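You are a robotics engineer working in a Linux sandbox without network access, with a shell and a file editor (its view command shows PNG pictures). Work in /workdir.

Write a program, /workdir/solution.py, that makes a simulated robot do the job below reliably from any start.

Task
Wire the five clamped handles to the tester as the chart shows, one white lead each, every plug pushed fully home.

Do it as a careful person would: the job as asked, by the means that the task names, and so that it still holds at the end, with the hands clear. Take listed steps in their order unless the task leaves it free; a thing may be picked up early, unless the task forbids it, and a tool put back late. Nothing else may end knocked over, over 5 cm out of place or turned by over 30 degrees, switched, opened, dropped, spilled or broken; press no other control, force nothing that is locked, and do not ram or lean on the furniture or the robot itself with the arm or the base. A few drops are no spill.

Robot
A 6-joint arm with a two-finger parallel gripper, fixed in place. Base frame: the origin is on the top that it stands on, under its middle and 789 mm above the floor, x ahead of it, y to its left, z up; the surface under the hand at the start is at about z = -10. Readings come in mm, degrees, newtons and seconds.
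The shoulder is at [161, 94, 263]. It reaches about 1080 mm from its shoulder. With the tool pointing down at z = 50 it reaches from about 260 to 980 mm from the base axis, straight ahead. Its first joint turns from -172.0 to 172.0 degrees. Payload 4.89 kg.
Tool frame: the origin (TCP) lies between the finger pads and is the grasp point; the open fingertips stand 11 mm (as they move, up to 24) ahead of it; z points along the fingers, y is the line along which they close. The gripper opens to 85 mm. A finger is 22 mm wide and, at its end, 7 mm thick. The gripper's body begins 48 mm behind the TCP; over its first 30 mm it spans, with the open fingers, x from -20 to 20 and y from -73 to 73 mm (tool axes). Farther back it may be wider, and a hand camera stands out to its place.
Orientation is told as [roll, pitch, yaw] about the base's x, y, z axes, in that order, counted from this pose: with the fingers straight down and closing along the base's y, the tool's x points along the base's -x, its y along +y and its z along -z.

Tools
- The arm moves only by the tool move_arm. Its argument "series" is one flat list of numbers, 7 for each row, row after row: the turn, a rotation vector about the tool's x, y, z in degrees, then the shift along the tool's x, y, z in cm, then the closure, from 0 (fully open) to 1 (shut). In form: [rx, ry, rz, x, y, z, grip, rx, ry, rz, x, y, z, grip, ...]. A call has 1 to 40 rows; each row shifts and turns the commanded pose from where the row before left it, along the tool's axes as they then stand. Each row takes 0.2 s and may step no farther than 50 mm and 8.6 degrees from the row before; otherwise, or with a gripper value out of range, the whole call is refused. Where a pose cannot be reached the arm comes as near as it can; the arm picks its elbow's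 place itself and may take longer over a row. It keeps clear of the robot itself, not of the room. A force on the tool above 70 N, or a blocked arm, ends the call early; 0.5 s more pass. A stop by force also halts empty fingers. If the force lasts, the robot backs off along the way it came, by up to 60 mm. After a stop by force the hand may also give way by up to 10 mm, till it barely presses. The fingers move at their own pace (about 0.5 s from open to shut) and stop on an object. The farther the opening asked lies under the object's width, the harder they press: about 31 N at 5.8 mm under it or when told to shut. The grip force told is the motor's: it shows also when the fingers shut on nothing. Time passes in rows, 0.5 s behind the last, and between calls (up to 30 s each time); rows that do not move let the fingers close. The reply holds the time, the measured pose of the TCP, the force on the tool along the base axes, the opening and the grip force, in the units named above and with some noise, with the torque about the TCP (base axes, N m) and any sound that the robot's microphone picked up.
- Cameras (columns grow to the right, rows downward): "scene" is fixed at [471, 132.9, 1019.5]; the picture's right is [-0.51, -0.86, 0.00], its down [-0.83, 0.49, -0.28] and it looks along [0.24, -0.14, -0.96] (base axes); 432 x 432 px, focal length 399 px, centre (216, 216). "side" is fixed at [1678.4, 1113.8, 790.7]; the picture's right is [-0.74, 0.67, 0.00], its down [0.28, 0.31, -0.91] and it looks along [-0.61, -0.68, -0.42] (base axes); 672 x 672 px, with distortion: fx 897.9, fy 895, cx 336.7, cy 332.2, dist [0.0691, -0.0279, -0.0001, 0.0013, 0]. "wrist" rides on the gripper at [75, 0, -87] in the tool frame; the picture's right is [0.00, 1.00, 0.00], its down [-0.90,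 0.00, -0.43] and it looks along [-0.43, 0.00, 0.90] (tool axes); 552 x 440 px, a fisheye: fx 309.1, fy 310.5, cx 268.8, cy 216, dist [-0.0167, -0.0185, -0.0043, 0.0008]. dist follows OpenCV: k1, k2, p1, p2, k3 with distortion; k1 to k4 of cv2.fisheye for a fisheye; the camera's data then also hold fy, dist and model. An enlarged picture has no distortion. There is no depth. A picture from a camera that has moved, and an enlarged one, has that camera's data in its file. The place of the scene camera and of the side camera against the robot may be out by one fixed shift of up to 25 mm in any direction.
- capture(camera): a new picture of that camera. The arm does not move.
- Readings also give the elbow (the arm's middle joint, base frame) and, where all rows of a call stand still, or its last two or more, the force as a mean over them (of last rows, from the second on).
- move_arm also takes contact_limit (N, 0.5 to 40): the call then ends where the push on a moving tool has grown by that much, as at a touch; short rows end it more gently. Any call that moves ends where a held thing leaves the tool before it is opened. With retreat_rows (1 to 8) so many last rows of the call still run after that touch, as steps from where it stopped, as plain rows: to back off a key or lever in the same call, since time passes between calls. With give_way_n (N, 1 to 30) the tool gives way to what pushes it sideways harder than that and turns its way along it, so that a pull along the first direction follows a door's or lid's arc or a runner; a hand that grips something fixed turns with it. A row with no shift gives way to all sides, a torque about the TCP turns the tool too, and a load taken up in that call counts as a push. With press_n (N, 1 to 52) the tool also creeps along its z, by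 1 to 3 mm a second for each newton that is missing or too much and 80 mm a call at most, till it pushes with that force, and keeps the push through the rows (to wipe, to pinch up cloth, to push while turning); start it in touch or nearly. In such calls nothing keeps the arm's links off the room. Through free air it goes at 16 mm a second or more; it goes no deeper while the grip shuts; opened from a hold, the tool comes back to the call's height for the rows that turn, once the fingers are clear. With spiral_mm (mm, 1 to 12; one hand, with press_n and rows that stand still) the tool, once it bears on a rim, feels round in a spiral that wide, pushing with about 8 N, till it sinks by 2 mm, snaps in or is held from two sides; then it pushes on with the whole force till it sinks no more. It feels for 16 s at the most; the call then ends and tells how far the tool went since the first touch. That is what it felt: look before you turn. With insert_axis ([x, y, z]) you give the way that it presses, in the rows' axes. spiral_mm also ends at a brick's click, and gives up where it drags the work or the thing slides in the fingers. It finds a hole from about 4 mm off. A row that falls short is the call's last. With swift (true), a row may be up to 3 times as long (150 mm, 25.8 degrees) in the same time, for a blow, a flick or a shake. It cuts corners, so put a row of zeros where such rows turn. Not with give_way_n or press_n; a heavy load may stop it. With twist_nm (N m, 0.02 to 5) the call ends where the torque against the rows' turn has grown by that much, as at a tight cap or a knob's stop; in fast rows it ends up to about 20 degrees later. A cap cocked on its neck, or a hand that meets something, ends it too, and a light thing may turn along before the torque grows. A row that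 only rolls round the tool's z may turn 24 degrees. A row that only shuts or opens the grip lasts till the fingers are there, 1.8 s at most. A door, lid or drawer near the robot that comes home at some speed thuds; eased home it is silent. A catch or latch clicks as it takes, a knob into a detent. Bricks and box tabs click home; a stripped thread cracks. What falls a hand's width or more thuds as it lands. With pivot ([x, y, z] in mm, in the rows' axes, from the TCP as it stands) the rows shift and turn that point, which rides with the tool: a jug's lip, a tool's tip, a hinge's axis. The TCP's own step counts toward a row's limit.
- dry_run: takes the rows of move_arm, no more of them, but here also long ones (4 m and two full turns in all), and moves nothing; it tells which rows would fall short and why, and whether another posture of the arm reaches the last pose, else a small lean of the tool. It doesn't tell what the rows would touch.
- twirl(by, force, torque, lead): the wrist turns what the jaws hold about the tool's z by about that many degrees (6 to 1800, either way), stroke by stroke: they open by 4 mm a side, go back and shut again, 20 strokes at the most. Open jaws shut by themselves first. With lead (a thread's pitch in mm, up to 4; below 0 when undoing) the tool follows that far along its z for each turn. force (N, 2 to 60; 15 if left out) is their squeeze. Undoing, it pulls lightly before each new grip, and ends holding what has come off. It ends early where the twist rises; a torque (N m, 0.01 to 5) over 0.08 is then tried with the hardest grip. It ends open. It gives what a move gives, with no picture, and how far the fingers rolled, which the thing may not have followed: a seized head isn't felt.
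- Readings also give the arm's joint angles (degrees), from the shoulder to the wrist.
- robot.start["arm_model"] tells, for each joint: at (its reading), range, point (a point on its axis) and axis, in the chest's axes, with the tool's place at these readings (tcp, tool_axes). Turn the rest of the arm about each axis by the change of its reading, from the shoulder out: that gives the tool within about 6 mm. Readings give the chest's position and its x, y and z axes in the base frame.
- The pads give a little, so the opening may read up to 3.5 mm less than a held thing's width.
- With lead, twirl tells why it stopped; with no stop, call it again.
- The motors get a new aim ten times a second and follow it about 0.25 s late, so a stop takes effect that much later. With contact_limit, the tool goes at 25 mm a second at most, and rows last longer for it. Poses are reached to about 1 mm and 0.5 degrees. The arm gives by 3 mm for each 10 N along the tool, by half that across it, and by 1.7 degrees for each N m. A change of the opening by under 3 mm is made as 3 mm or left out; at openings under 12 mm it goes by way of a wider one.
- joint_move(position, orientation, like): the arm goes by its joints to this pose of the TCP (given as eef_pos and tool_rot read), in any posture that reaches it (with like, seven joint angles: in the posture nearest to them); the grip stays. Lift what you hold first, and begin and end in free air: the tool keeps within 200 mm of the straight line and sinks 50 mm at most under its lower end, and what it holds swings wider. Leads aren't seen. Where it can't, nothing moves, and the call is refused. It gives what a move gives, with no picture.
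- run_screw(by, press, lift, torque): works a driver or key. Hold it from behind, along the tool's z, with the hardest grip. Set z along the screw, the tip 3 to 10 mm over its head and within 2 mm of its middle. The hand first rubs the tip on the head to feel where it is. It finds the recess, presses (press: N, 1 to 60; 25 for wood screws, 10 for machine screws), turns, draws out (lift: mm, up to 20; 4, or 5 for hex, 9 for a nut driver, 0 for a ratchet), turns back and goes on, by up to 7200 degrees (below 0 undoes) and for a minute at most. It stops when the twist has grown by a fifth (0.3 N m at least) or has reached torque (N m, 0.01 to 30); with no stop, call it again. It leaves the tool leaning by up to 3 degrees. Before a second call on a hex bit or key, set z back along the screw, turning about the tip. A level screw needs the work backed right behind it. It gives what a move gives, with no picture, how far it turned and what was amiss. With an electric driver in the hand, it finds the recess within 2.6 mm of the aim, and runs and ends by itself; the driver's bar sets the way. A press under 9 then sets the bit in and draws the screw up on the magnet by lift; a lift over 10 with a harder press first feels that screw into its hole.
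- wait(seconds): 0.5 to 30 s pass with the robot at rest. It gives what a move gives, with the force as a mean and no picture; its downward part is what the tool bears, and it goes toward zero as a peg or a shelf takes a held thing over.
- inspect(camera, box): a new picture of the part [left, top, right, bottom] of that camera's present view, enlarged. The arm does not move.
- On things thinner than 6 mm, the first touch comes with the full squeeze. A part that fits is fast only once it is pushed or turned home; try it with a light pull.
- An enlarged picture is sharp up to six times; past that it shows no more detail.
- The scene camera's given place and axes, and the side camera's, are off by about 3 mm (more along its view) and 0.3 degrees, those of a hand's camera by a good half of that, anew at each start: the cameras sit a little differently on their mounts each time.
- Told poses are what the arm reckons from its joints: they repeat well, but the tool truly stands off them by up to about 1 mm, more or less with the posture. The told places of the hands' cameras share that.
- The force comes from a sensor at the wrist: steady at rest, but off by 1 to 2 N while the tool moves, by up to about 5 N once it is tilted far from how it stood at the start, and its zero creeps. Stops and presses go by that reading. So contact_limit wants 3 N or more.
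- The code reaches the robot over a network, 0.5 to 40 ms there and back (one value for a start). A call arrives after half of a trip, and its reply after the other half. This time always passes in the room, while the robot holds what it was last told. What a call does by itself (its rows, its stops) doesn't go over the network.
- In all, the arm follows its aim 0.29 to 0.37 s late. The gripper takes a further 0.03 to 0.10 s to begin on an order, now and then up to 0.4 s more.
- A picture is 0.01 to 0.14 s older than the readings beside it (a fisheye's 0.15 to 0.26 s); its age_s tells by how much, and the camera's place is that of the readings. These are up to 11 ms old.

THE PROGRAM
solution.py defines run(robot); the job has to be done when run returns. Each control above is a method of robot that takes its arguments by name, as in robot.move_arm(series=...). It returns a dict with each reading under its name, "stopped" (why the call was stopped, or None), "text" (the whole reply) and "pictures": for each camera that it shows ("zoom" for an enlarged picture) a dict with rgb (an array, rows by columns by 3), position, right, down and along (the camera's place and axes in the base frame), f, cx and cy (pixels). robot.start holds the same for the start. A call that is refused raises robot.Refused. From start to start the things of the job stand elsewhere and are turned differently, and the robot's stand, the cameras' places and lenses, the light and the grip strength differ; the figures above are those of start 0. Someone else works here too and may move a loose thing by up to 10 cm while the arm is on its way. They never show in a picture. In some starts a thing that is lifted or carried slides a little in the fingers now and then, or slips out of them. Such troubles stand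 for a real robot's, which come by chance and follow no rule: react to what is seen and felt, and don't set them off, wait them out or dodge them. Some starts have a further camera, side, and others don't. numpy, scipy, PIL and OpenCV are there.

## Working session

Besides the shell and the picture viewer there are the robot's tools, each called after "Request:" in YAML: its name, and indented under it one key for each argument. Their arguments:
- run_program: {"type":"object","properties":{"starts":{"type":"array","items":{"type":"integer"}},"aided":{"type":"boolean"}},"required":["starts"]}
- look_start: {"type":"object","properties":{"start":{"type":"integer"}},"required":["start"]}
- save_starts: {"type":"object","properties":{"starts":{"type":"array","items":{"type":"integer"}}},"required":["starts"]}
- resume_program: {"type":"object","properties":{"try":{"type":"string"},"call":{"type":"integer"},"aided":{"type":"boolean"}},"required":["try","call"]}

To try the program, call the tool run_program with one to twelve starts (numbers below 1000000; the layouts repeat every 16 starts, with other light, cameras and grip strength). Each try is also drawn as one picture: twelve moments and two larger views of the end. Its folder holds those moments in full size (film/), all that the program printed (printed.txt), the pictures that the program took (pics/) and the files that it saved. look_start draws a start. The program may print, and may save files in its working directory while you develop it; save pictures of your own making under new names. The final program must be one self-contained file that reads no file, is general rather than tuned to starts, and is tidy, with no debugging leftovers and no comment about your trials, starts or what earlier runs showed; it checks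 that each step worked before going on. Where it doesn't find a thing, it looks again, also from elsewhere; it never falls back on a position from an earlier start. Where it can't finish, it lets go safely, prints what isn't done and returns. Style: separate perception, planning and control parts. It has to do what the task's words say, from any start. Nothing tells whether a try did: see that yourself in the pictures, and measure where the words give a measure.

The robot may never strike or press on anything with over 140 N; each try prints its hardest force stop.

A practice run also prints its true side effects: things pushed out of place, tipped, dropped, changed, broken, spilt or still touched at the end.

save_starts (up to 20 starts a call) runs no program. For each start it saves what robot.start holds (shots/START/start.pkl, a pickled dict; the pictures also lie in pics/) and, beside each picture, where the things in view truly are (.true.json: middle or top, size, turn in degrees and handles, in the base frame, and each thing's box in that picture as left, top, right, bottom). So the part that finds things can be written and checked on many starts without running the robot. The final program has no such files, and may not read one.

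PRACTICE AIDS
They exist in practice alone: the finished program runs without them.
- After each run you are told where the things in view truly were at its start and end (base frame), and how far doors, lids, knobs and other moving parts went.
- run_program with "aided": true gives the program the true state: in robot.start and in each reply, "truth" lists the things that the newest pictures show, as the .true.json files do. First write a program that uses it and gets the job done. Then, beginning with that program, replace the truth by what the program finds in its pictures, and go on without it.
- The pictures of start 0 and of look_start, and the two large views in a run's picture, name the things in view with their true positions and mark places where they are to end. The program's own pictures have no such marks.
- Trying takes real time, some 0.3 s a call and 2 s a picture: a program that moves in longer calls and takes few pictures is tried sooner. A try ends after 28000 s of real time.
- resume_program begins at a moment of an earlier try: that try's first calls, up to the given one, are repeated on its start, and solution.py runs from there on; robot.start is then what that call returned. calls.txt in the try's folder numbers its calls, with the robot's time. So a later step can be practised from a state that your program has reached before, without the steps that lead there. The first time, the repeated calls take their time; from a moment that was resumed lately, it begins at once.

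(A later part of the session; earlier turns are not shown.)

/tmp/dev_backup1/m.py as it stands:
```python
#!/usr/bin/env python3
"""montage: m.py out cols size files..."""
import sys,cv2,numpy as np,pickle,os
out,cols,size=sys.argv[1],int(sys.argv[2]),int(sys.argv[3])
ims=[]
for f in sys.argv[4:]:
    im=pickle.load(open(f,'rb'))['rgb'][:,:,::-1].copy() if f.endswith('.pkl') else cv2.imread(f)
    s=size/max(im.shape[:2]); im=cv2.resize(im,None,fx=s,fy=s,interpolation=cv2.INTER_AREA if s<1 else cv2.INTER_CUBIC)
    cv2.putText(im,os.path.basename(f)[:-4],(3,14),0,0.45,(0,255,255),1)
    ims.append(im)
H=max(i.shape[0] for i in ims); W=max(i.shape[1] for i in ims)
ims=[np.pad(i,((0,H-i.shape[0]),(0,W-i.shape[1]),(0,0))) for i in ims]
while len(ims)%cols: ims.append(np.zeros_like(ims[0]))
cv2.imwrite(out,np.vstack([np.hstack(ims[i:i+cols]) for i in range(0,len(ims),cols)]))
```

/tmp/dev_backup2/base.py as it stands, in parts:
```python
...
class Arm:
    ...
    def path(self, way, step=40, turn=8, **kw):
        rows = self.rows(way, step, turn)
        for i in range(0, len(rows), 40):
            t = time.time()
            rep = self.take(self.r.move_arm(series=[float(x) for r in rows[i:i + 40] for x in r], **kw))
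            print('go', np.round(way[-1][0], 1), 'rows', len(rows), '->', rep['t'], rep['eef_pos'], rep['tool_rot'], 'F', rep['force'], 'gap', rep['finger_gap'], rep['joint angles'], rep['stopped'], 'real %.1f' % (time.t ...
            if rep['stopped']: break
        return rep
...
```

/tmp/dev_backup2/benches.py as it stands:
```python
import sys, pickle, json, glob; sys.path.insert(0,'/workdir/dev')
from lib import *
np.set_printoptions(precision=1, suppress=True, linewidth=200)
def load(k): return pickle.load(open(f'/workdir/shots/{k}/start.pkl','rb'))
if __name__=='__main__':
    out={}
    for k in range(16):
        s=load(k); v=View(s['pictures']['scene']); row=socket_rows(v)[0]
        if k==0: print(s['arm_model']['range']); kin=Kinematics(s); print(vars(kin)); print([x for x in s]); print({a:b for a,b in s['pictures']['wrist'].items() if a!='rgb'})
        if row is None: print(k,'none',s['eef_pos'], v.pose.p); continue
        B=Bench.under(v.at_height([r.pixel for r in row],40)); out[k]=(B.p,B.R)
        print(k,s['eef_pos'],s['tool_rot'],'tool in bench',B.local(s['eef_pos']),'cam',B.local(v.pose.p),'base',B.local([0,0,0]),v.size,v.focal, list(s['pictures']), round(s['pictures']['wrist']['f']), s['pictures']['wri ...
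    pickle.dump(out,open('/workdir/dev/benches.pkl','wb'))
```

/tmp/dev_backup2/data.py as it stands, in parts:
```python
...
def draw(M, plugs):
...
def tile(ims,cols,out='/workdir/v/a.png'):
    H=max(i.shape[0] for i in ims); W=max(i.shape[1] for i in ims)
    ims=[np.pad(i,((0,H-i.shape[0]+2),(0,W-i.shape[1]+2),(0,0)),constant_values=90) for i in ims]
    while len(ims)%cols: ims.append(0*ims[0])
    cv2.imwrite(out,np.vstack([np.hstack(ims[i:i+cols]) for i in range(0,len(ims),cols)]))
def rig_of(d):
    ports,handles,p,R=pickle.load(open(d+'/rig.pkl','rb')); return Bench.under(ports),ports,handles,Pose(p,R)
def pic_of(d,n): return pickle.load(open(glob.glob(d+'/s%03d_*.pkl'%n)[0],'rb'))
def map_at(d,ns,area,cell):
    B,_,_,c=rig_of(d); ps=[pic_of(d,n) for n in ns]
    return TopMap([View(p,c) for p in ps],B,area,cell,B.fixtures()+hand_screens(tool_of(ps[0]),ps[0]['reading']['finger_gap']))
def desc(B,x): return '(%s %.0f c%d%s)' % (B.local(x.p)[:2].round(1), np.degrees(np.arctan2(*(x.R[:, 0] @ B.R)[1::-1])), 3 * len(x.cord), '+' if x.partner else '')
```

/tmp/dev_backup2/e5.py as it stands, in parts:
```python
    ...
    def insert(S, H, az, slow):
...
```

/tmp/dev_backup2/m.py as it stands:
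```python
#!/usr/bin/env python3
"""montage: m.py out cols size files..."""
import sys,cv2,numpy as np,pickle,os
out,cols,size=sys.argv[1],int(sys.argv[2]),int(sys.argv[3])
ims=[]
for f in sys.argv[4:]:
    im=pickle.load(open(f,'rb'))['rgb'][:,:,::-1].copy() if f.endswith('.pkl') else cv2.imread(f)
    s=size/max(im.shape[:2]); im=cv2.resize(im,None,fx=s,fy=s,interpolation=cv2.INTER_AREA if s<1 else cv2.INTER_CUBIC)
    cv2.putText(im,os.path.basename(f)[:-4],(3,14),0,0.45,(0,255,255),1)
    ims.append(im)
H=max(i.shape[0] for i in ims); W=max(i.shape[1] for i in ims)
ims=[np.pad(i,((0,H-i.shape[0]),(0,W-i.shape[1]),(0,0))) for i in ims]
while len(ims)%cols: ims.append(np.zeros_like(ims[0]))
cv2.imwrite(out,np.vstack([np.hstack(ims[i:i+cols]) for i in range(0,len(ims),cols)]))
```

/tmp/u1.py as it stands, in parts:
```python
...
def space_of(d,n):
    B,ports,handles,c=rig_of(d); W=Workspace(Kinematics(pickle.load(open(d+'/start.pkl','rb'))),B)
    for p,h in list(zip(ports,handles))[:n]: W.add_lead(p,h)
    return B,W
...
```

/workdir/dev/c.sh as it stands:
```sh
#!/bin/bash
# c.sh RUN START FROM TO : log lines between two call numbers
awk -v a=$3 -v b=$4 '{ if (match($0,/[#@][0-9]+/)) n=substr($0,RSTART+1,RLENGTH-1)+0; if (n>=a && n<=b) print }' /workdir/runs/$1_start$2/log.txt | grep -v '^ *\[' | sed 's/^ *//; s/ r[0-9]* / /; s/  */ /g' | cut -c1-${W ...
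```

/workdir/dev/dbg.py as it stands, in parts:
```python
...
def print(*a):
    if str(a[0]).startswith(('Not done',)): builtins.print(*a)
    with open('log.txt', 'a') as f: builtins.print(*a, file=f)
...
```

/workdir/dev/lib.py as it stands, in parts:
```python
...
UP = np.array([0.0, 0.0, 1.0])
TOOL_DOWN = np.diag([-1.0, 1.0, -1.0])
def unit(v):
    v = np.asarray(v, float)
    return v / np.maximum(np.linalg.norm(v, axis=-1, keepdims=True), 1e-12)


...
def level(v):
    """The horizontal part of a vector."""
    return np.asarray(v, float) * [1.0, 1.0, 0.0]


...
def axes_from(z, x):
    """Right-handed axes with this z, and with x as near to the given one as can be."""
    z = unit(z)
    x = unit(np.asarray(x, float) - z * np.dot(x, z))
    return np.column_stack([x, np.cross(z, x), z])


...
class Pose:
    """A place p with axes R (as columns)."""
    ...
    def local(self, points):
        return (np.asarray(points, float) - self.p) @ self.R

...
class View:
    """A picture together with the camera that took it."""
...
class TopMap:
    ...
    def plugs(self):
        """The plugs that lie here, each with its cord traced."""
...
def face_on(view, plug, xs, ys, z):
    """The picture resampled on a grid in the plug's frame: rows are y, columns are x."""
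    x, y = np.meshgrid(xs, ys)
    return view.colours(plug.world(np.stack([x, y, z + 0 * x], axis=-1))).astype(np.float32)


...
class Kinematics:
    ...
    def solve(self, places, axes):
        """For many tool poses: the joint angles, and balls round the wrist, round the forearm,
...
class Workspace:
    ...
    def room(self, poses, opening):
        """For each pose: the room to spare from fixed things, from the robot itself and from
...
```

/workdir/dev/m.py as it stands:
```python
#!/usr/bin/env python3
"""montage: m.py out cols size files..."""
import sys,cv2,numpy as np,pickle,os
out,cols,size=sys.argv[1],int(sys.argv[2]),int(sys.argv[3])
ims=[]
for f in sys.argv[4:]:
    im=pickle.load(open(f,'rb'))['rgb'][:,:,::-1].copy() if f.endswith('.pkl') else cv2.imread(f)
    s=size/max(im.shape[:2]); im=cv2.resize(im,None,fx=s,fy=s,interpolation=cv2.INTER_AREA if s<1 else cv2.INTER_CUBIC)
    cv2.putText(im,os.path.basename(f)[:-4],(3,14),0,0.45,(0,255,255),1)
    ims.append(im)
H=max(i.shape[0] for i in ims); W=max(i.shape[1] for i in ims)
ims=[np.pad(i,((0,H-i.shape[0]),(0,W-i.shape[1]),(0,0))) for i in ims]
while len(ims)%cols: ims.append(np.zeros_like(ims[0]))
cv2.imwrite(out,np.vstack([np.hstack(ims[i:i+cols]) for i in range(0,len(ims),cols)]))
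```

```bash
cd /workdir && sed -n '/Port 4/,$p' runs/031_start55/log.txt | sed 's/ \+/ /g' | cut -c1-220 | head -50; grep -n "70 N\|limit" runs/031_start55/log.txt | cut -c1-250
```

```text
Port 4 is wired.
>wire @375
 >pick_loose_lead @375
 #376 t764.7 r1166 n16 [248.8 132.2 300.6] F [-0.6 -0.4 0.7] g 26.4 J6 -53.2
 <look_over @378 (P(398,16 h118 c399) P(379,7 h105 c219)) 
 <next_lead @378 P(379,7 h105 c219) 
 #379 t770.2 r1173 n20 [367.7 13.6 61. ] F [-1.3 -0.4 0.8] g 26.4 J6 75.8
 <nose_up @381 0.00 TRUE [ 5.7 1.2 -0.8] tilt 90 
 #382 t771.8 r1178 n3 [366.3 18.4 47.7] F [-1.1 -0.6 0.9] g 20.5 J6 76.1
 #383 t772.7 r1179 n1 [365.8 19.6 45.9] F [-1.8 -0.6 1.4] g 20.5 J6 76.7
 #384 t775.9 r1190 n14 4.0 [367.1 18.4 31.2] F [-2. -0.7 1.8] g 20.5 J6 76.7 stopped in row 13: touch
 #385 t776.8 r1194 n1 [366.3 19.4 32.2] F [-1.5 -0.4 0.9] g 20.5 J6 76.8
 #386 t777.7 r1197 n1 [366.9 19.9 34.8] F [-1.6 -0.7 0.8] g 0.0 J6 76.7 stopped in row 1: the force on the tool passed its limit at 70 N (the readings are from after the stop)
 #387 t778.8 r1200 n1 [367.1 19.8 35.7] F [-1.4 -0.6 0.8] g 20.1 J6 76.7
 !!SETBACK close_on @387 the fingers did not close on the lead alone
Trying again: the fingers did not close on the lead alone.
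 #390 t780.1 r1204 n1 [367.1 19.8 35.7] F [-1.6 -0.4 0.7] g 26.0 J6 76.7
 #391 t781.4 r1208 n3 [356.5 29.5 70.4] F [-1.4 -0.4 0.4] g 26.0 J6 77.4
 ><let_go @391 None 
 >pick_loose_lead @391
 #392 t784.5 r1211 n11 [165.3 -23.8 297.1] F [ 0.3 -0.4 0.2] g 26.0 J6 108.5
 <look_over @394 (P(403,18 h112 c411) P(390,3 h89 c345+)) 
 <next_lead @394 None 
 !!SETBACK pick_loose_lead @394 no loose lead within reach was found
Trying again: no loose lead within reach was found.
 #397 t786.0 r1215 n1 [165.3 -23.8 297.3] F [ 0.1 -0.5 -0.1] g 26.0 J6 108.4
 #398 t787.3 r1216 n3 [159.2 -26.5 336.3] F [-0.3 -0.1 0.1] g 26.0 J6 108.1
 ><let_go @398 None 
 >pick_loose_lead @398
 #399 t788.8 r1216 n3 [166.7 -23. 297.3] F [-0.4 -0.2 1. ] g 26.0 J6 108.5
 <look_over @401 (P(403,18 h111 c411) P(390,2 h87 c345+)) 
 <next_lead @401 None 
 !!SETBACK pick_loose_lead @401 no loose lead within reach was found
Trying again: no loose lead within reach was found.
 #404 t790.4 r1220 n1 [166.7 -23. 297.4] F [-0.2 0. 0.7] g 26.0 J6 108.5
 #405 t791.7 r1221 n3 [159.9 -25.4 336.3] F [-0.1 0.1 -0.1] g 26.0 J6 108.2
 ><let_go @405 None 
 >pick_loose_lead @405
 #406 t793.1 r1222 n3 [165.1 -22.9 297. ] F [-0.3 -0.5 0.3] g 26.0 J6 108.5
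 <look_over @408 (P(403,18 h111 c411) P(391,2 h87 c345+)) 
 <next_lead @408 None 
 !!SETBACK pick_loose_lead @408 no loose lead within reach was found
Trying again: no loose lead within reach was found.
 #411 t794.7 r1225 n1 [165.1 -22.9 297.2] F [-0.2 -0.5 0.6] g 26.0 J6 108.5
 #412 t796.0 r1226 n3 [159.3 -25.4 336. ] F [-0.6 -0.3 0.1] g 26.0 J6 108.2
 ><let_go @412 None 
 >pick_loose_lead @412
 #413 t797.5 r1227 n3 [167.1 -22.7 297.1] F [-0.7 -0.8 0.8] g 26.0 J6 108.6
 <look_over @415 (P(403,18 h111 c411) P(390,3 h87 c345+)) 
 <next_lead @415 None 
499:      #386 t777.7 r1197 n1  [366.9  19.9  34.8] F [-1.6 -0.7  0.8] g 0.0 J6 76.7 stopped in row 1: the force on the tool passed its limit at 70 N (the readings are from after the stop)
```

```bash
cd /workdir && grep -h "gap_over_port" runs/031_*/log.txt | awk '{printf "%s:%s ", $2,$3}'; echo; ls runs/031_start55/s12[5-9]* runs/031_start55/s23[3-8]* runs/031_start56/s2[89]* runs/031_start56/s30[56]* runs/031_start60/s13[0-4]* runs/031_start60/s16[34]*
```

```text
@65:0.25 @146:0.18 @214:0.22 @304:0.52 @388:0.23 @482:0.52 @50:0.50 @128:0.51 @279:0.36 @395:0.26 @504:0.11 @68:0.42 @129:2.52 @159:0.27 @237:2.42 @267:0.38 @346:0.40 @79:1.04 @191:0.86 @291:0.11 @413:0.81 @520:1.03 @606:0.99 @74:0.60 @185:1.13 @285:1.20 @389:0.14 @500:0.46 @51:0.71 @145:1.09 @248:0.35 @332:0.49 @400:0.65 @84:0.43 @158:0.63 @255:0.49 @355:0.48 @456:0.74 @45:0.48 @133:0.05 @280:0.29 @343:0.31 @432:0.20 @517:0.26 
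runs/031_start55/s127_side_overview.pkl
runs/031_start55/s128_scene_overview.pkl
runs/031_start55/s129_wrist_wire.pkl
runs/031_start55/s129_wrist_wire.pkl.gap
runs/031_start55/s235_side_overview.pkl
runs/031_start55/s236_scene_overview.pkl
runs/031_start55/s237_wrist_wire.pkl
runs/031_start55/s237_wrist_wire.pkl.gap
runs/031_start56/s289_side_overview.pkl
runs/031_start56/s290_scene_overview.pkl
runs/031_start56/s291_wrist_wire.pkl
runs/031_start56/s291_wrist_wire.pkl.gap
runs/031_start56/s293_wrist_look_over.pkl
runs/031_start56/s294_wrist_look_over.pkl
runs/031_start56/s296_wrist_pick.pkl
runs/031_start56/s297_wrist_pick.pkl
runs/031_start56/s297_wrist_pick.pkl.arg
runs/031_start56/s305_side_overview.pkl
runs/031_start56/s306_scene_overview.pkl
runs/031_start60/s131_side_overview.pkl
runs/031_start60/s132_scene_overview.pkl
runs/031_start60/s133_wrist_wire.pkl
runs/031_start60/s133_wrist_wire.pkl.gap
runs/031_start60/s163_side_overview.pkl
runs/031_start60/s164_scene_overview.pkl
```

```bash
cd /workdir/runs && python3 ../dev/m.py ../v/a.png 4 450 $(ls 031_start55/s1[12]*plug_in.pkl) $(ls 031_start55/s2[12]*plug_in.pkl) $(ls 031_start56/s2[67]*plug_in.pkl) $(ls 031_start60/s1[01]*plug_in.pkl) 031_start55/s129*.pkl 031_start55/s237*.pkl 031_start56/s291*.pkl 031_start60/s133*.pkl 031_start55/s127*.pkl 031_start55/s235*.pkl 031_start56/s289*.pkl 031_start60/s131*.pkl
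```

```text
(no output)
```

View /workdir/v/a.png

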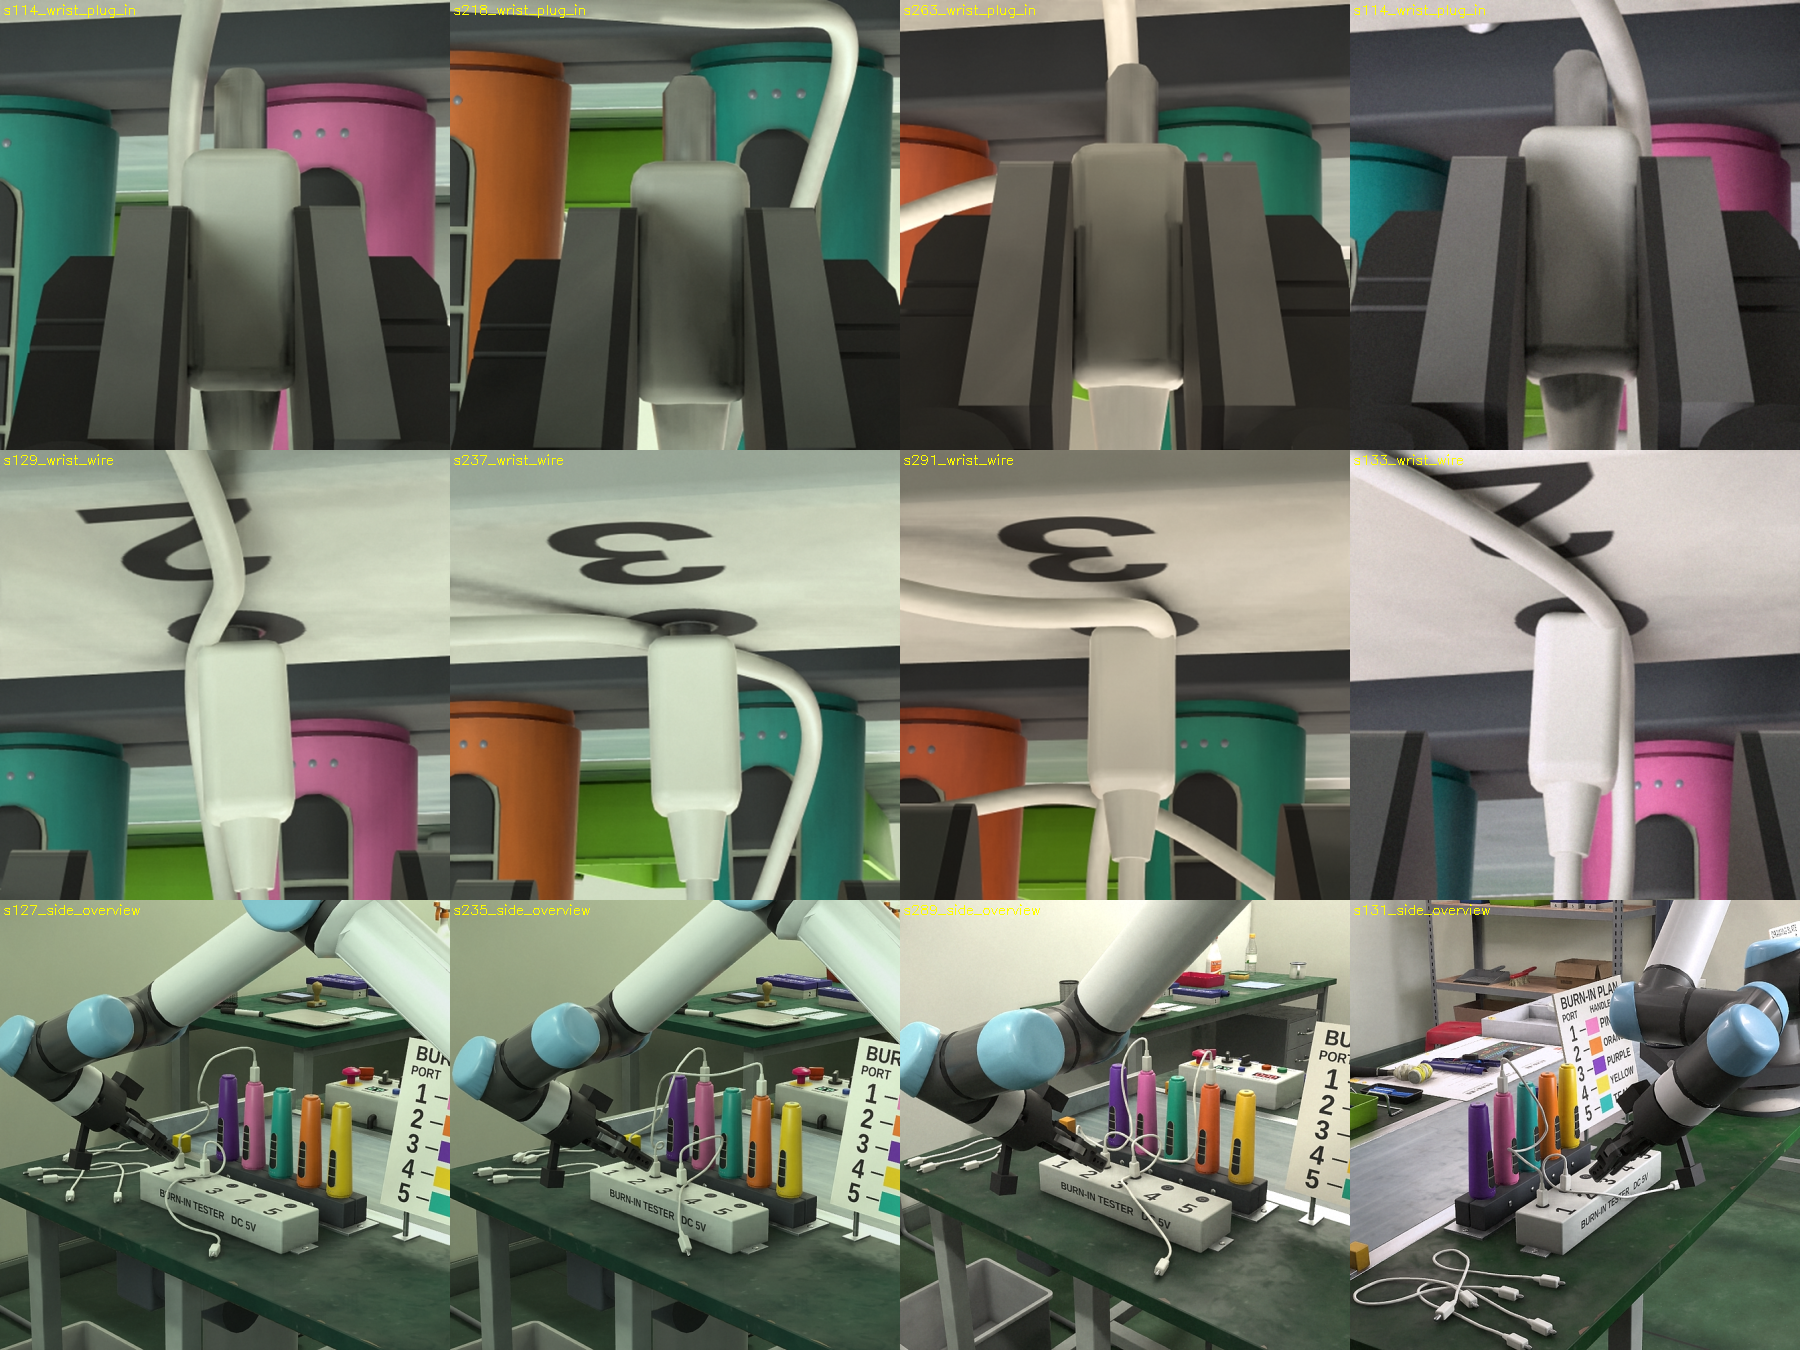

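```bash
cd /workdir/runs && python3 ../dev/m.py ../v/a.png 9 210 031_*/s*_wrist_wire.pkl; grep -h "<lay_out.*side 1\|<find_free_end" 031_*/log.txt | sed 's/ \+/ /g; s/<lay_out//; s/side 1//; s/<find_free_end @[0-9]*/ ->/' | tr -d '\n' | sed 's/ @/\n@/g' | cut -c1-90 | paste - - 
```

```text
 	@50 x-89  tail [-68.1 90.3]   -> P(-52,98 h174 c72)  
@131 x-150  tail [-70.9 93. ]   -> P(-35,66 h-162 c180)   -> P(-35,67 h-162 c180)   -> P(-	@197 x-150  tail [-82.5 103.7]   -> P(-57,94 h-174 c201)  
@283 x-210  tail [-175.3 104.5]   -> P(-172,105 h164 c72)  	@372 x-270  tail [-271.9 90.3]   -> P(-257,85 h146 c159)  
@463 x-330  tail [-297. 106.3]   -> P(-284,99 h123 c207)  	@29 x-89  tail [-34.2 144.2]   -> P(-35,138 h129 c102)  
@98 x-150  tail [-127.9 119. ]   -> P(-109,122 h147 c87)  	@246 x-210  tail [-107.7 81. ]   -> P(-102,88 h175 c81)  
@365 x-270  tail [-271.4 99.9]   -> P(-269,83 h136 c162)  	@484 x-330  tail [-333.2 120.4]   -> P(-308,98 h139 c195)  
@51 x-90  tail [-133.8 116.2]   -> P(-132,110 h-171 c108)  	@112 x-150  tail [-85.4 130. ]  
@142 x-150  tail [-43.9 100.6]   -> P(-47,80 h142 c183)  	@216 x-210  tail [-109.7 89.1]  
@252 x-210  tail [-163.1 127.7]   -> P(-159,124 h145 c90)  	@331 x-270  tail [-291.1 117.7]   -> P(-293,115 h152 c204)  
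@50 x-90  tail [-76. 99.3]   -> P(-78,90 h167 c78)  	@168 x-150  tail [-176.7 112. ]   -> P(-178,112 h166 c207)  
@261 x-210  tail [-139.5 122.5]   -> P(-141,120 h109 c135)   -> P(-139,128 h163 c3)   -> P	@383 x-210  tail [-207.8 102.4]   -> P(-199,100 h-127 c9)  
@498 x-270  tail [-281.1 100.8]   -> P(-281,89 h145 c177)  	@586 x-330  tail [-344.4 91.8]   -> P(-353,84 h146 c231)  
@50 x-89  tail [-122.1 97.8]   -> P(-119,100 h151 c87)  	@164 x-150  tail [-108.3 110. ]   -> P(-105,115 h73 c45)  
@262 x-210  tail [-120. 82.5]   -> P(-118,86 h167 c66)  	@367 x-270  tail [-291.5 92.9]   -> P(-301,87 h140 c192)  
@481 x-330  tail [-259.8 93.5]   -> P(-267,84 h125 c195)  	@31 x-89  tail [-43.2 109.2]   -> P(-35,111 h154 c72)  
@126 x-100  tail [-119.2 97.4]   -> P(-122,83 h161 c69)  	@231 x-210  tail [-211.1 90. ]   -> P(-194,101 h-171 c99)  
@315 x-271  tail [-292.3 97.3]   -> P(-295,91 h157 c195)  	@382 x-330  tail [-300. 115.3]   -> P(-295,113 h124 c213)  
@52 x-90  tail [-124.4 119.2]   -> P(-123,118 h163 c204)  	@135 x-150  tail [-96.2 114.8]   -> P(-100,111 h118 c120)  
@236 x-210  tail [-242. 98.]   -> P(-243,89 h146 c78)  	@322 x-270  tail [-306.9 110. ]   -> P(-307,109 h160 c201)  
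@434 x-330  tail [-360. 111.6]   -> P(-353,120 h153 c204)  	@29 x-90  tail [-35.8 127.8]   -> P(-37,120 h130 c75)  
@112 x-150  tail [-137.3 102.9]   -> P(-137,89 h157 c195)   -> P(-114,127 h-130 c192)   ->	@257 x-150  tail [-2.8 90.7]   -> P(5,104 h-39 c6)  
@324 x-210  tail [-229.6 120.6]   -> P(-231,108 h166 c105)  	@414 x-270  tail [-320.2 116.5]   -> P(-317,114 h159 c201)  
@499 x-330  tail [-308.8 98.3]   -> P(-310,84 h156 c132) 	
```

View /workdir/v/a.png

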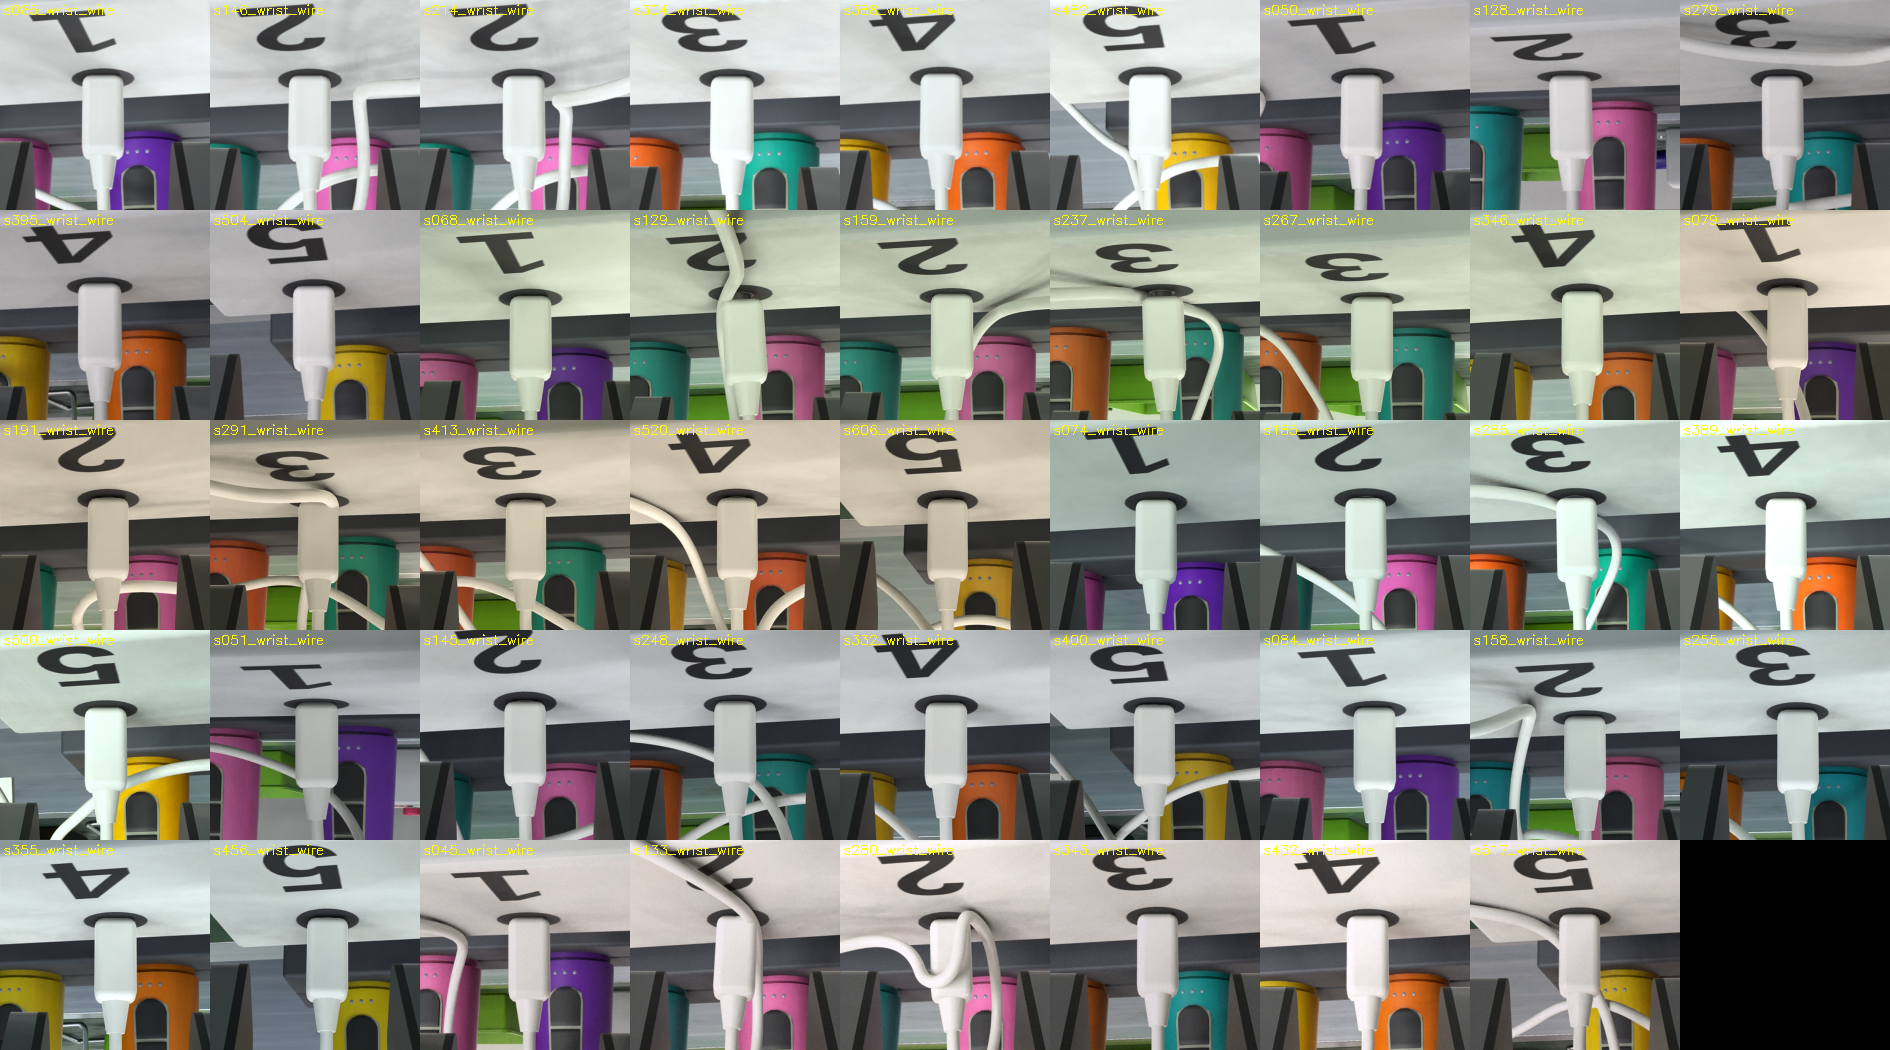

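```bash
cd /workdir && cat > /tmp/g2.py <<'E'
import sys; sys.path.insert(0,'/tmp')
from u1 import *
ims=[]; R=[]
def ring(view, port, plug):
    towards = unit(level(view.pose.p - port))
    upright = Pose(port, axes_from(towards, -UP))
    depth, _, distance = upright.local(view.pose.p); s=-depth/distance
    cell=0.1; xs=np.arange(-8, 9, cell); ys=np.arange(-15,15,cell)
    image = face_on(view, upright, xs, ys, 0.0).mean(-1)
    mid=image[60:-60,50:130]
    darkest, usual = np.percentile(mid, [2, 75])
    dark=image < min(0.6*darkest+0.4*usual,0.7*usual)
    lab,n=ndimage.label(dark)
    cnt=np.bincount(lab[60:-60,60:110].ravel(),minlength=2); cnt[0]=0
    m=lab==cnt.argmax()
    w=m.sum(1)*cell; r=np.flatnonzero(w>0.3)
    ims.append(np.dstack([image,image,np.where(m,255,image)]).astype(np.uint8).transpose(1,0,2)[::2,::2].copy())
    c=(r[0]+r[-1])//2
    return s,(r[-1]-r[0])*cell, ys[c], w[c-88:c-74].mean(), w[c+74:c+88].mean(), np.percentile(w[c-35:c+35],[10,50,90])
np.set_printoptions(precision=1)
for f in sorted(glob.glob('/workdir/runs/*/*.gap')):
    d=os.path.dirname(f); B,ports,handles,c=rig_of(d); port,p,Rr,g=pickle.load(open(f,'rb'))
    v=View(pickle.load(open(f[:-4],'rb')),c); r=ring(v,port,Pose(p,Rr))
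    name=f.split('/')[-2][1:3]+'_'+d[-2:]+'@'+f.split('/')[-1][1:4]
    cv2.putText(ims[-1],name,(2,82),0,0.35,(255,0,0))
    R.append('%s g%.1f s%.2f W%.1f c%.1f L%.1f R%.1f %s'%(name,g,*r))
for a,b in zip(R[::2],R[1::2]+['']): print('%-66s%s'%(a,b))
tile(ims,10)
E
python3 /tmp/g2.py
```

```text
27_48@071 g0.3 s0.37 W18.4 c0.4 L2.9 R3.2 [2.3 2.4 2.5]           27_48@148 g0.6 s0.15 W18.4 c0.3 L1.2 R1.2 [1.7 1.8 1.8]
27_48@236 g0.4 s0.35 W18.5 c-0.1 L2.8 R3.2 [2.3 2.4 2.4]          27_48@320 g0.2 s0.35 W18.6 c-0.3 L2.9 R3.1 [2.1 2.3 2.4]
27_48@407 g0.3 s0.34 W18.6 c0.3 L2.9 R3.0 [2.1 2.2 2.3]           27_49@090 g0.1 s0.36 W18.5 c-0.7 L3.0 R3.2 [1.9 2.1 2.1]
27_49@186 g0.3 s0.38 W18.6 c-0.8 L3.4 R3.6 [2.3 2.4 2.5]          27_49@274 g0.2 s0.31 W18.5 c0.4 L2.7 R2.9 [1.8 2.  2. ]
27_49@366 g0.1 s0.36 W18.5 c0.5 L3.1 R3.3 [2.  2.2 2.3]           27_49@462 g0.2 s0.34 W18.6 c1.0 L3.0 R3.2 [2.  2.1 2.2]
27_50@065 g0.2 s0.34 W18.8 c0.5 L3.1 R3.4 [2.  2.1 2.2]           27_50@165 g0.2 s0.39 W18.8 c0.5 L3.6 R3.9 [2.3 2.4 2.5]
27_50@266 g0.1 s0.36 W18.9 c0.3 L3.4 R3.6 [2.1 2.2 2.2]           27_50@364 g0.2 s0.34 W18.9 c-0.3 L3.2 R3.5 [2.  2.2 2.2]
27_50@514 g0.7 s0.36 W18.9 c-0.5 L3.3 R3.6 [2.5 2.7 2.7]          27_51@070 g0.3 s0.34 W18.8 c0.6 L3.1 R3.2 [2.1 2.2 2.3]
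27_51@141 g0.9 s0.24 W18.7 c0.2 L2.1 R2.3 [2.1 2.2 2.3]           27_51@334 g0.6 s0.35 W18.7 c0.2 L3.1 R3.3 [2.4 2.5 2.6]
27_51@553 g0.6 s0.23 W18.7 c0.1 L2.0 R2.2 [1.8 1.9 1.9]           27_51@658 g0.3 s0.38 W18.8 c-0.2 L3.5 R3.5 [2.2 2.3 2.4]
27_52@065 g0.2 s0.34 W18.8 c0.5 L3.1 R3.3 [2.  2.1 2.2]           27_52@142 g0.6 s0.18 W18.6 c0.2 L1.6 R1.7 [1.6 1.7 1.8]
27_52@231 g0.6 s0.33 W18.7 c1.1 L2.9 R3.1 [2.2 2.3 2.4]           27_52@312 g0.2 s0.32 W18.8 c0.7 L2.9 R3.1 [1.9 2.1 2.1]
27_52@391 g0.5 s0.34 W18.7 c0.7 L2.9 R3.3 [2.2 2.4 2.4]           27_53@046 g0.8 s0.36 W18.4 c0.3 L3.0 R3.2 [2.7 2.8 2.9]
27_53@160 g0.2 s0.39 W18.5 c0.6 L3.3 R3.6 [2.2 2.4 2.5]           27_53@249 g0.8 s0.35 W18.4 c1.0 L3.0 R3.1 [2.6 2.6 2.8]
27_53@349 g0.6 s0.34 W18.5 c1.3 L2.9 R3.2 [2.4 2.5 2.6]           27_53@428 g1.1 s0.35 W18.6 c1.6 L3.0 R3.2 [2.9 3.1 3.2]
27_54@072 g0.2 s0.35 W19.2 c1.5 L3.4 R3.5 [2.  2.1 2.2]           27_54@173 g0.2 s0.40 W19.2 c0.6 L4.2 R4.1 [2.3 2.4 2.5]
27_54@276 g0.4 s0.38 W19.0 c0.7 L3.8 R3.8 [2.3 2.5 2.5]           27_54@363 g0.1 s0.39 W19.0 c-0.3 L3.8 R3.7 [2.1 2.2 2.3]
27_54@449 g0.2 s0.38 W19.2 c-0.9 L3.8 R3.8 [2.1 2.3 2.3]          27_55@091 g0.3 s0.36 W18.6 c-0.7 L3.2 R3.4 [2.2 2.3 2.4]
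27_55@157 g0.4 s0.28 W15.7 c-1.5 L0.2 R0.3 [1.8 2.  2.1]          27_55@214 g0.4 s0.22 W18.6 c-0.0 L2.0 R2.1 [1.7 1.8 1.8]
27_55@308 g0.3 s0.34 W18.6 c0.3 L3.0 R3.2 [2.1 2.2 2.3]           31_50@065 g0.3 s0.35 W18.8 c0.6 L3.2 R3.4 [2.1 2.2 2.3]
31_50@146 g0.2 s0.37 W18.8 c0.3 L3.5 R3.7 [2.1 2.3 2.4]           31_50@214 g0.2 s0.37 W18.9 c0.4 L3.5 R3.7 [2.2 2.3 2.4]
31_50@304 g0.5 s0.34 W18.8 c0.2 L3.2 R3.3 [2.2 2.3 2.4]           31_50@388 g0.2 s0.36 W18.9 c-0.0 L3.4 R3.6 [2.1 2.2 2.3]
31_50@482 g0.5 s0.36 W19.0 c-0.0 L3.6 R3.6 [2.4 2.5 2.6]          31_51@050 g0.5 s0.30 W18.8 c1.0 L2.8 R2.9 [2.1 2.2 2.3]
31_51@128 g0.5 s0.20 W18.9 c-0.0 L1.8 R2.0 [1.5 1.6 1.7]          31_51@279 g0.4 s0.35 W18.9 c-0.0 L3.2 R3.5 [2.2 2.3 2.4]
31_51@395 g0.3 s0.30 W19.0 c-0.2 L2.8 R2.9 [1.8 1.9 2. ]          31_51@504 g0.1 s0.37 W19.0 c-1.1 L3.5 R3.6 [2.  2.2 2.2]
31_55@068 g0.4 s0.33 W18.4 c0.1 L2.8 R3.0 [2.1 2.3 2.3]           31_55@129 g2.5 s0.29 W11.5 c-3.6 L0.0 R0.0 [3.8 4.1 4.4]
31_55@159 g0.3 s0.27 W18.6 c-0.0 L2.4 R2.5 [1.8 1.9 2. ]          31_55@237 g2.4 s0.23 W24.2 c2.8 L3.4 R0.4 [2.8 3.7 3.8]
31_55@267 g0.4 s0.22 W18.5 c-0.1 L1.8 R2.1 [1.6 1.7 1.8]          31_55@346 g0.4 s0.38 W18.6 c0.5 L3.3 R3.6 [2.4 2.5 2.6]
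31_56@079 g1.0 s0.36 W18.3 c0.4 L2.8 R3.1 [2.8 3.  3. ]           31_56@191 g0.9 s0.37 W18.3 c0.8 L3.0 R3.2 [2.7 2.8 3. ]
31_56@291 g0.1 s0.26 W11.1 c-3.3 L0.0 R0.0 [1.1 1.6 3.2]          31_56@413 g0.8 s0.28 W18.4 c1.1 L2.3 R2.6 [2.3 2.6 2.7]
31_56@520 g1.0 s0.35 W18.5 c0.9 L3.0 R3.2 [2.8 3.  3.1]           31_56@606 g1.0 s0.38 W18.5 c1.2 L3.2 R3.6 [2.9 3.1 3.1]
31_57@074 g0.6 s0.39 W18.8 c1.7 L3.6 R3.8 [2.6 2.8 2.8]           31_57@185 g1.1 s0.37 W18.8 c1.3 L3.5 R3.6 [3.  3.1 3.2]
31_57@285 g1.2 s0.35 W23.4 c3.2 L3.6 R0.2 [3.  3.1 3.3]           31_57@389 g0.1 s0.37 W19.0 c0.5 L3.6 R3.6 [2.  2.1 2.2]
31_57@500 g0.5 s0.32 W19.0 c0.1 L3.2 R3.1 [2.1 2.2 2.3]           31_58@051 g0.7 s0.18 W19.1 c0.5 L1.7 R1.8 [1.8 1.8 1.9]
31_58@145 g1.1 s0.40 W19.0 c0.2 L3.7 R4.0 [3.2 3.3 3.4]           31_58@248 g0.4 s0.33 W19.0 c-0.7 L3.2 R3.4 [2.2 2.4 2.4]
31_58@332 g0.5 s0.38 W19.1 c-1.1 L3.5 R4.0 [2.5 2.7 2.8]          31_58@400 g0.7 s0.32 W19.1 c-1.6 L3.0 R3.3 [2.5 2.5 2.6]
31_59@084 g0.4 s0.30 W18.7 c0.4 L2.6 R3.0 [2.1 2.3 2.3]           31_59@158 g0.6 s0.26 W18.7 c0.6 L2.4 R2.6 [2.1 2.2 2.3]
31_59@255 g0.5 s0.35 W18.7 c0.5 L3.1 R3.5 [2.4 2.5 2.6]           31_59@355 g0.5 s0.29 W18.7 c0.4 L2.6 R2.8 [2.1 2.2 2.3]
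31_59@456 g0.7 s0.39 W18.8 c0.1 L3.6 R3.8 [2.8 2.9 3. ]           31_60@045 g0.5 s0.24 W18.7 c-0.1 L2.1 R2.2 [1.7 1.8 1.9]
31_60@133 g0.1 s0.37 W9.6 c4.6 L0.0 R0.0 [2.  2.2 4.4]            31_60@280 g0.3 s0.36 W12.9 c3.1 L0.0 R0.0 [2.3 2.4 3.1]
31_60@343 g0.3 s0.36 W18.7 c-0.1 L3.3 R3.4 [2.2 2.3 2.4]          31_60@432 g0.2 s0.36 W18.8 c0.2 L3.3 R3.4 [2.  2.2 2.3]
31_60@517 g0.3 s0.35 W24.4 c2.7 L2.8 R1.0 [1.9 2.2 2.3]           
```

View /workdir/v/a.png

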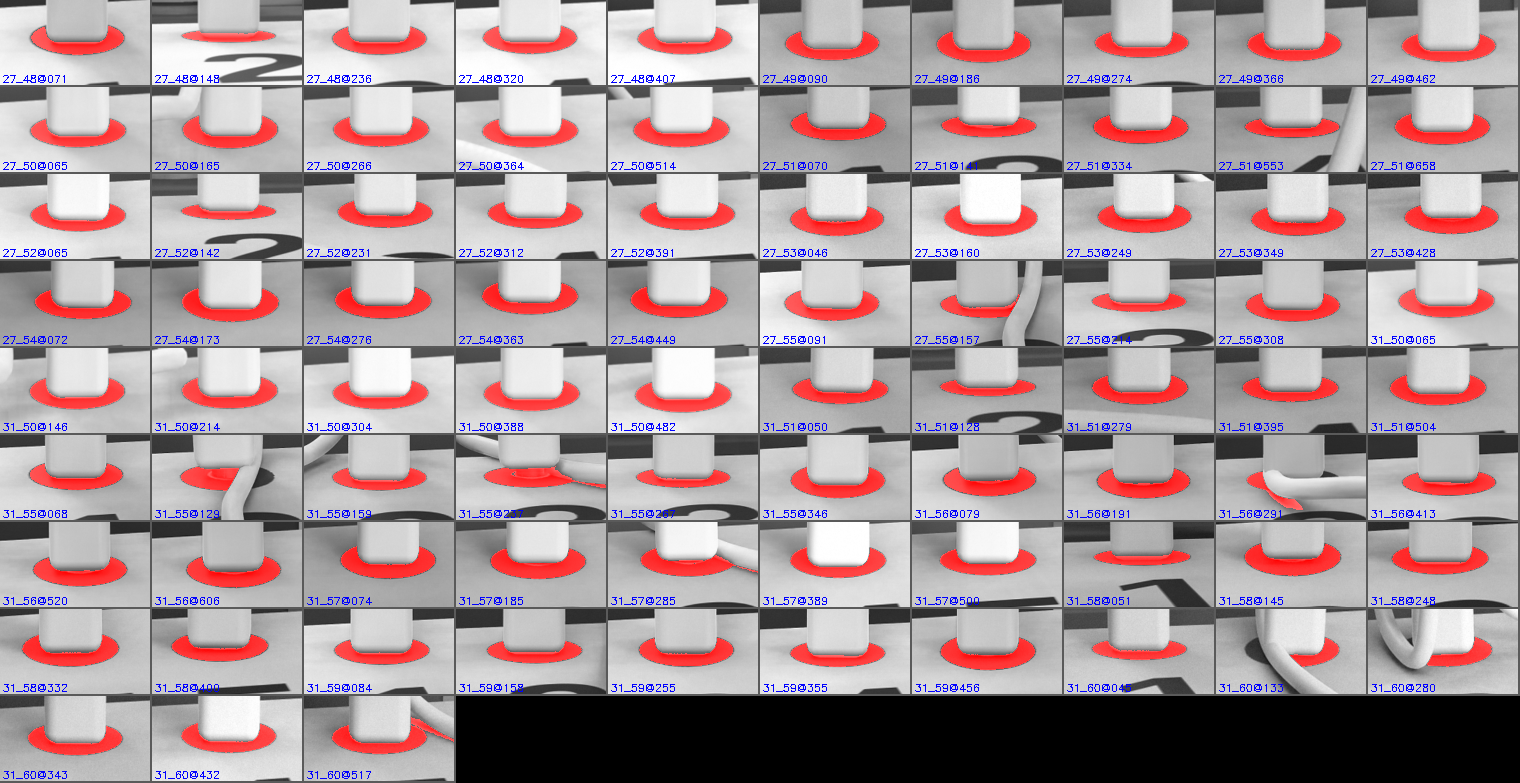

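```bash
cd /workdir && cat >> dev/data.py <<'E'
def pose_at(d,n):
    import re
    for l in open(d+'/poses.txt'):
        v=[float(x) for x in re.findall(r'-?[\d.]+',l)]
        if v[0]==n: return Pose(np.array(v[1:4]), Rotation.from_euler('xyz',v[4:7],degrees=True).as_matrix()@TOOL_DOWN)
E
cat > /tmp/u6.py <<'E'
import sys; sys.path.insert(0,'/tmp')
from u1 import *
for s,n,k in ((50,258,2),(50,437,4),(57,453,4)):
  d='/workdir/runs/031_start%d'%s; B,W=space_of(d,k); t=pose_at(d,n)
  j,w,l,_=W.kinematics.solve(t.p[None],t.R[None]); print(B.local(t.p), t.R[:,2]@B.R*100, j,W.room([t],12), B.local(l[0,0,:3]),B.local(l[0,-1,:3]))
  for b in np.vstack([w[0,-2:],l[0,:2]]):
    D=[f.distance(b[:3]) for f in W.fixtures+W.plugs]; print('  ',B.local(b[:3]),b[3],np.argmin(D),round(min(D)))
d='/workdir/runs/031_start55'; B,W=space_of(d,4); m=np.array([379,7]); M=map_at(d,[380],(m-65,m+65),0.4); P=M.plugs(); print([desc(B,p) for p in P])
ims=[cv2.resize(draw(M,P),(450,450))]+[cv2.resize(pic_of('/workdir/runs/031_start%d'%s,n)['rgb'][...,::-1],(450,450)) for s,n in ((55,380),(55,381),(50,262),(50,441),(57,457))]
tile(ims,3)
E
python3 /tmp/u6.py; W=200 dev/c.sh 031 50 146 186 | grep -v '^#'
```

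```text
[ 85. 110.  26.] [-38.  31. -87.] [[  -8.   58.   65.   98.   74. -148.]] (array([-0.]), array([-6.])) [ 75. -86. 279.] [-254.  -66.  492.]
   [ 76. -75. 279.] 46.0 16 68
   [  73. -111.  279.] 46.0 16 63
   [ 75. -86. 279.] 57.0 16 65
   [ 48. -84. 297.] 57.0 16 82
[-42. 115.  30.] [-39.  32. -86.] [[  -8.   44.   93.  111.   73. -149.]] (array([3.]), array([2.])) [-50. -82. 282.] [-316.  -64.  570.]
   [-49. -71. 282.] 46.0 18 71
   [ -52. -107.  282.] 46.0 18 65
   [-50. -82. 282.] 57.0 18 68
   [-72. -81. 306.] 57.0 18 91
[-43. 115.  33.] [-39.  32. -86.] [[  -2.   45.   92.  111.   73. -148.]] (array([5.]), array([3.])) [-48. -83. 285.] [-317.  -70.  569.]
   [-47. -72. 285.] 46.0 18 73
   [ -50. -108.  285.] 46.0 18 68
   [-48. -83. 285.] 57.0 18 70
   [-71. -82. 308.] 57.0 18 93
['([400.  12.] 118 c60)', '([379.   4.] 104 c45)']
<gap_over_port @146 0.18 
<look_over @149 (P(-35,66 h-162 c180)) 
<find_free_end @149 P(-35,66 h-162 c180) 
>connect_handle @149
<nose_up @152 40.56 TRUE [-1.1 -1.7 0. ] tilt 90 
!!SETBACK pick @152 there is no room to grasp the lead
Trying again: there is no room to grasp the lead.
><let_go @156 None 
<look_over @159 (P(-35,67 h-162 c180)) 
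<find_free_end @159 P(-35,67 h-162 c180) 
>connect_handle @159
<nose_up @162 36.48 TRUE [-0.8 -1.3 0. ] tilt 90 
!!SETBACK pick @162 there is no room to grasp the lead
Trying again: there is no room to grasp the lead.
><let_go @166 None 
<look_over @169 (P(-34,66 h-162 c180)) 
<find_free_end @169 P(-34,66 h-162 c180) 
>connect_handle @169
<nose_up @172 39.56 TRUE [-1.1 -1.2 0. ] tilt 90 
!!SETBACK close_on @178 the fingers did not close on the lead alone
Trying again: the fingers did not close on the lead alone.
><let_go @182 None 
<look_over @185 (P(-36,63 h-162 c180)) 
<find_free_end @185 P(-36,63 h-162 c180) 
```

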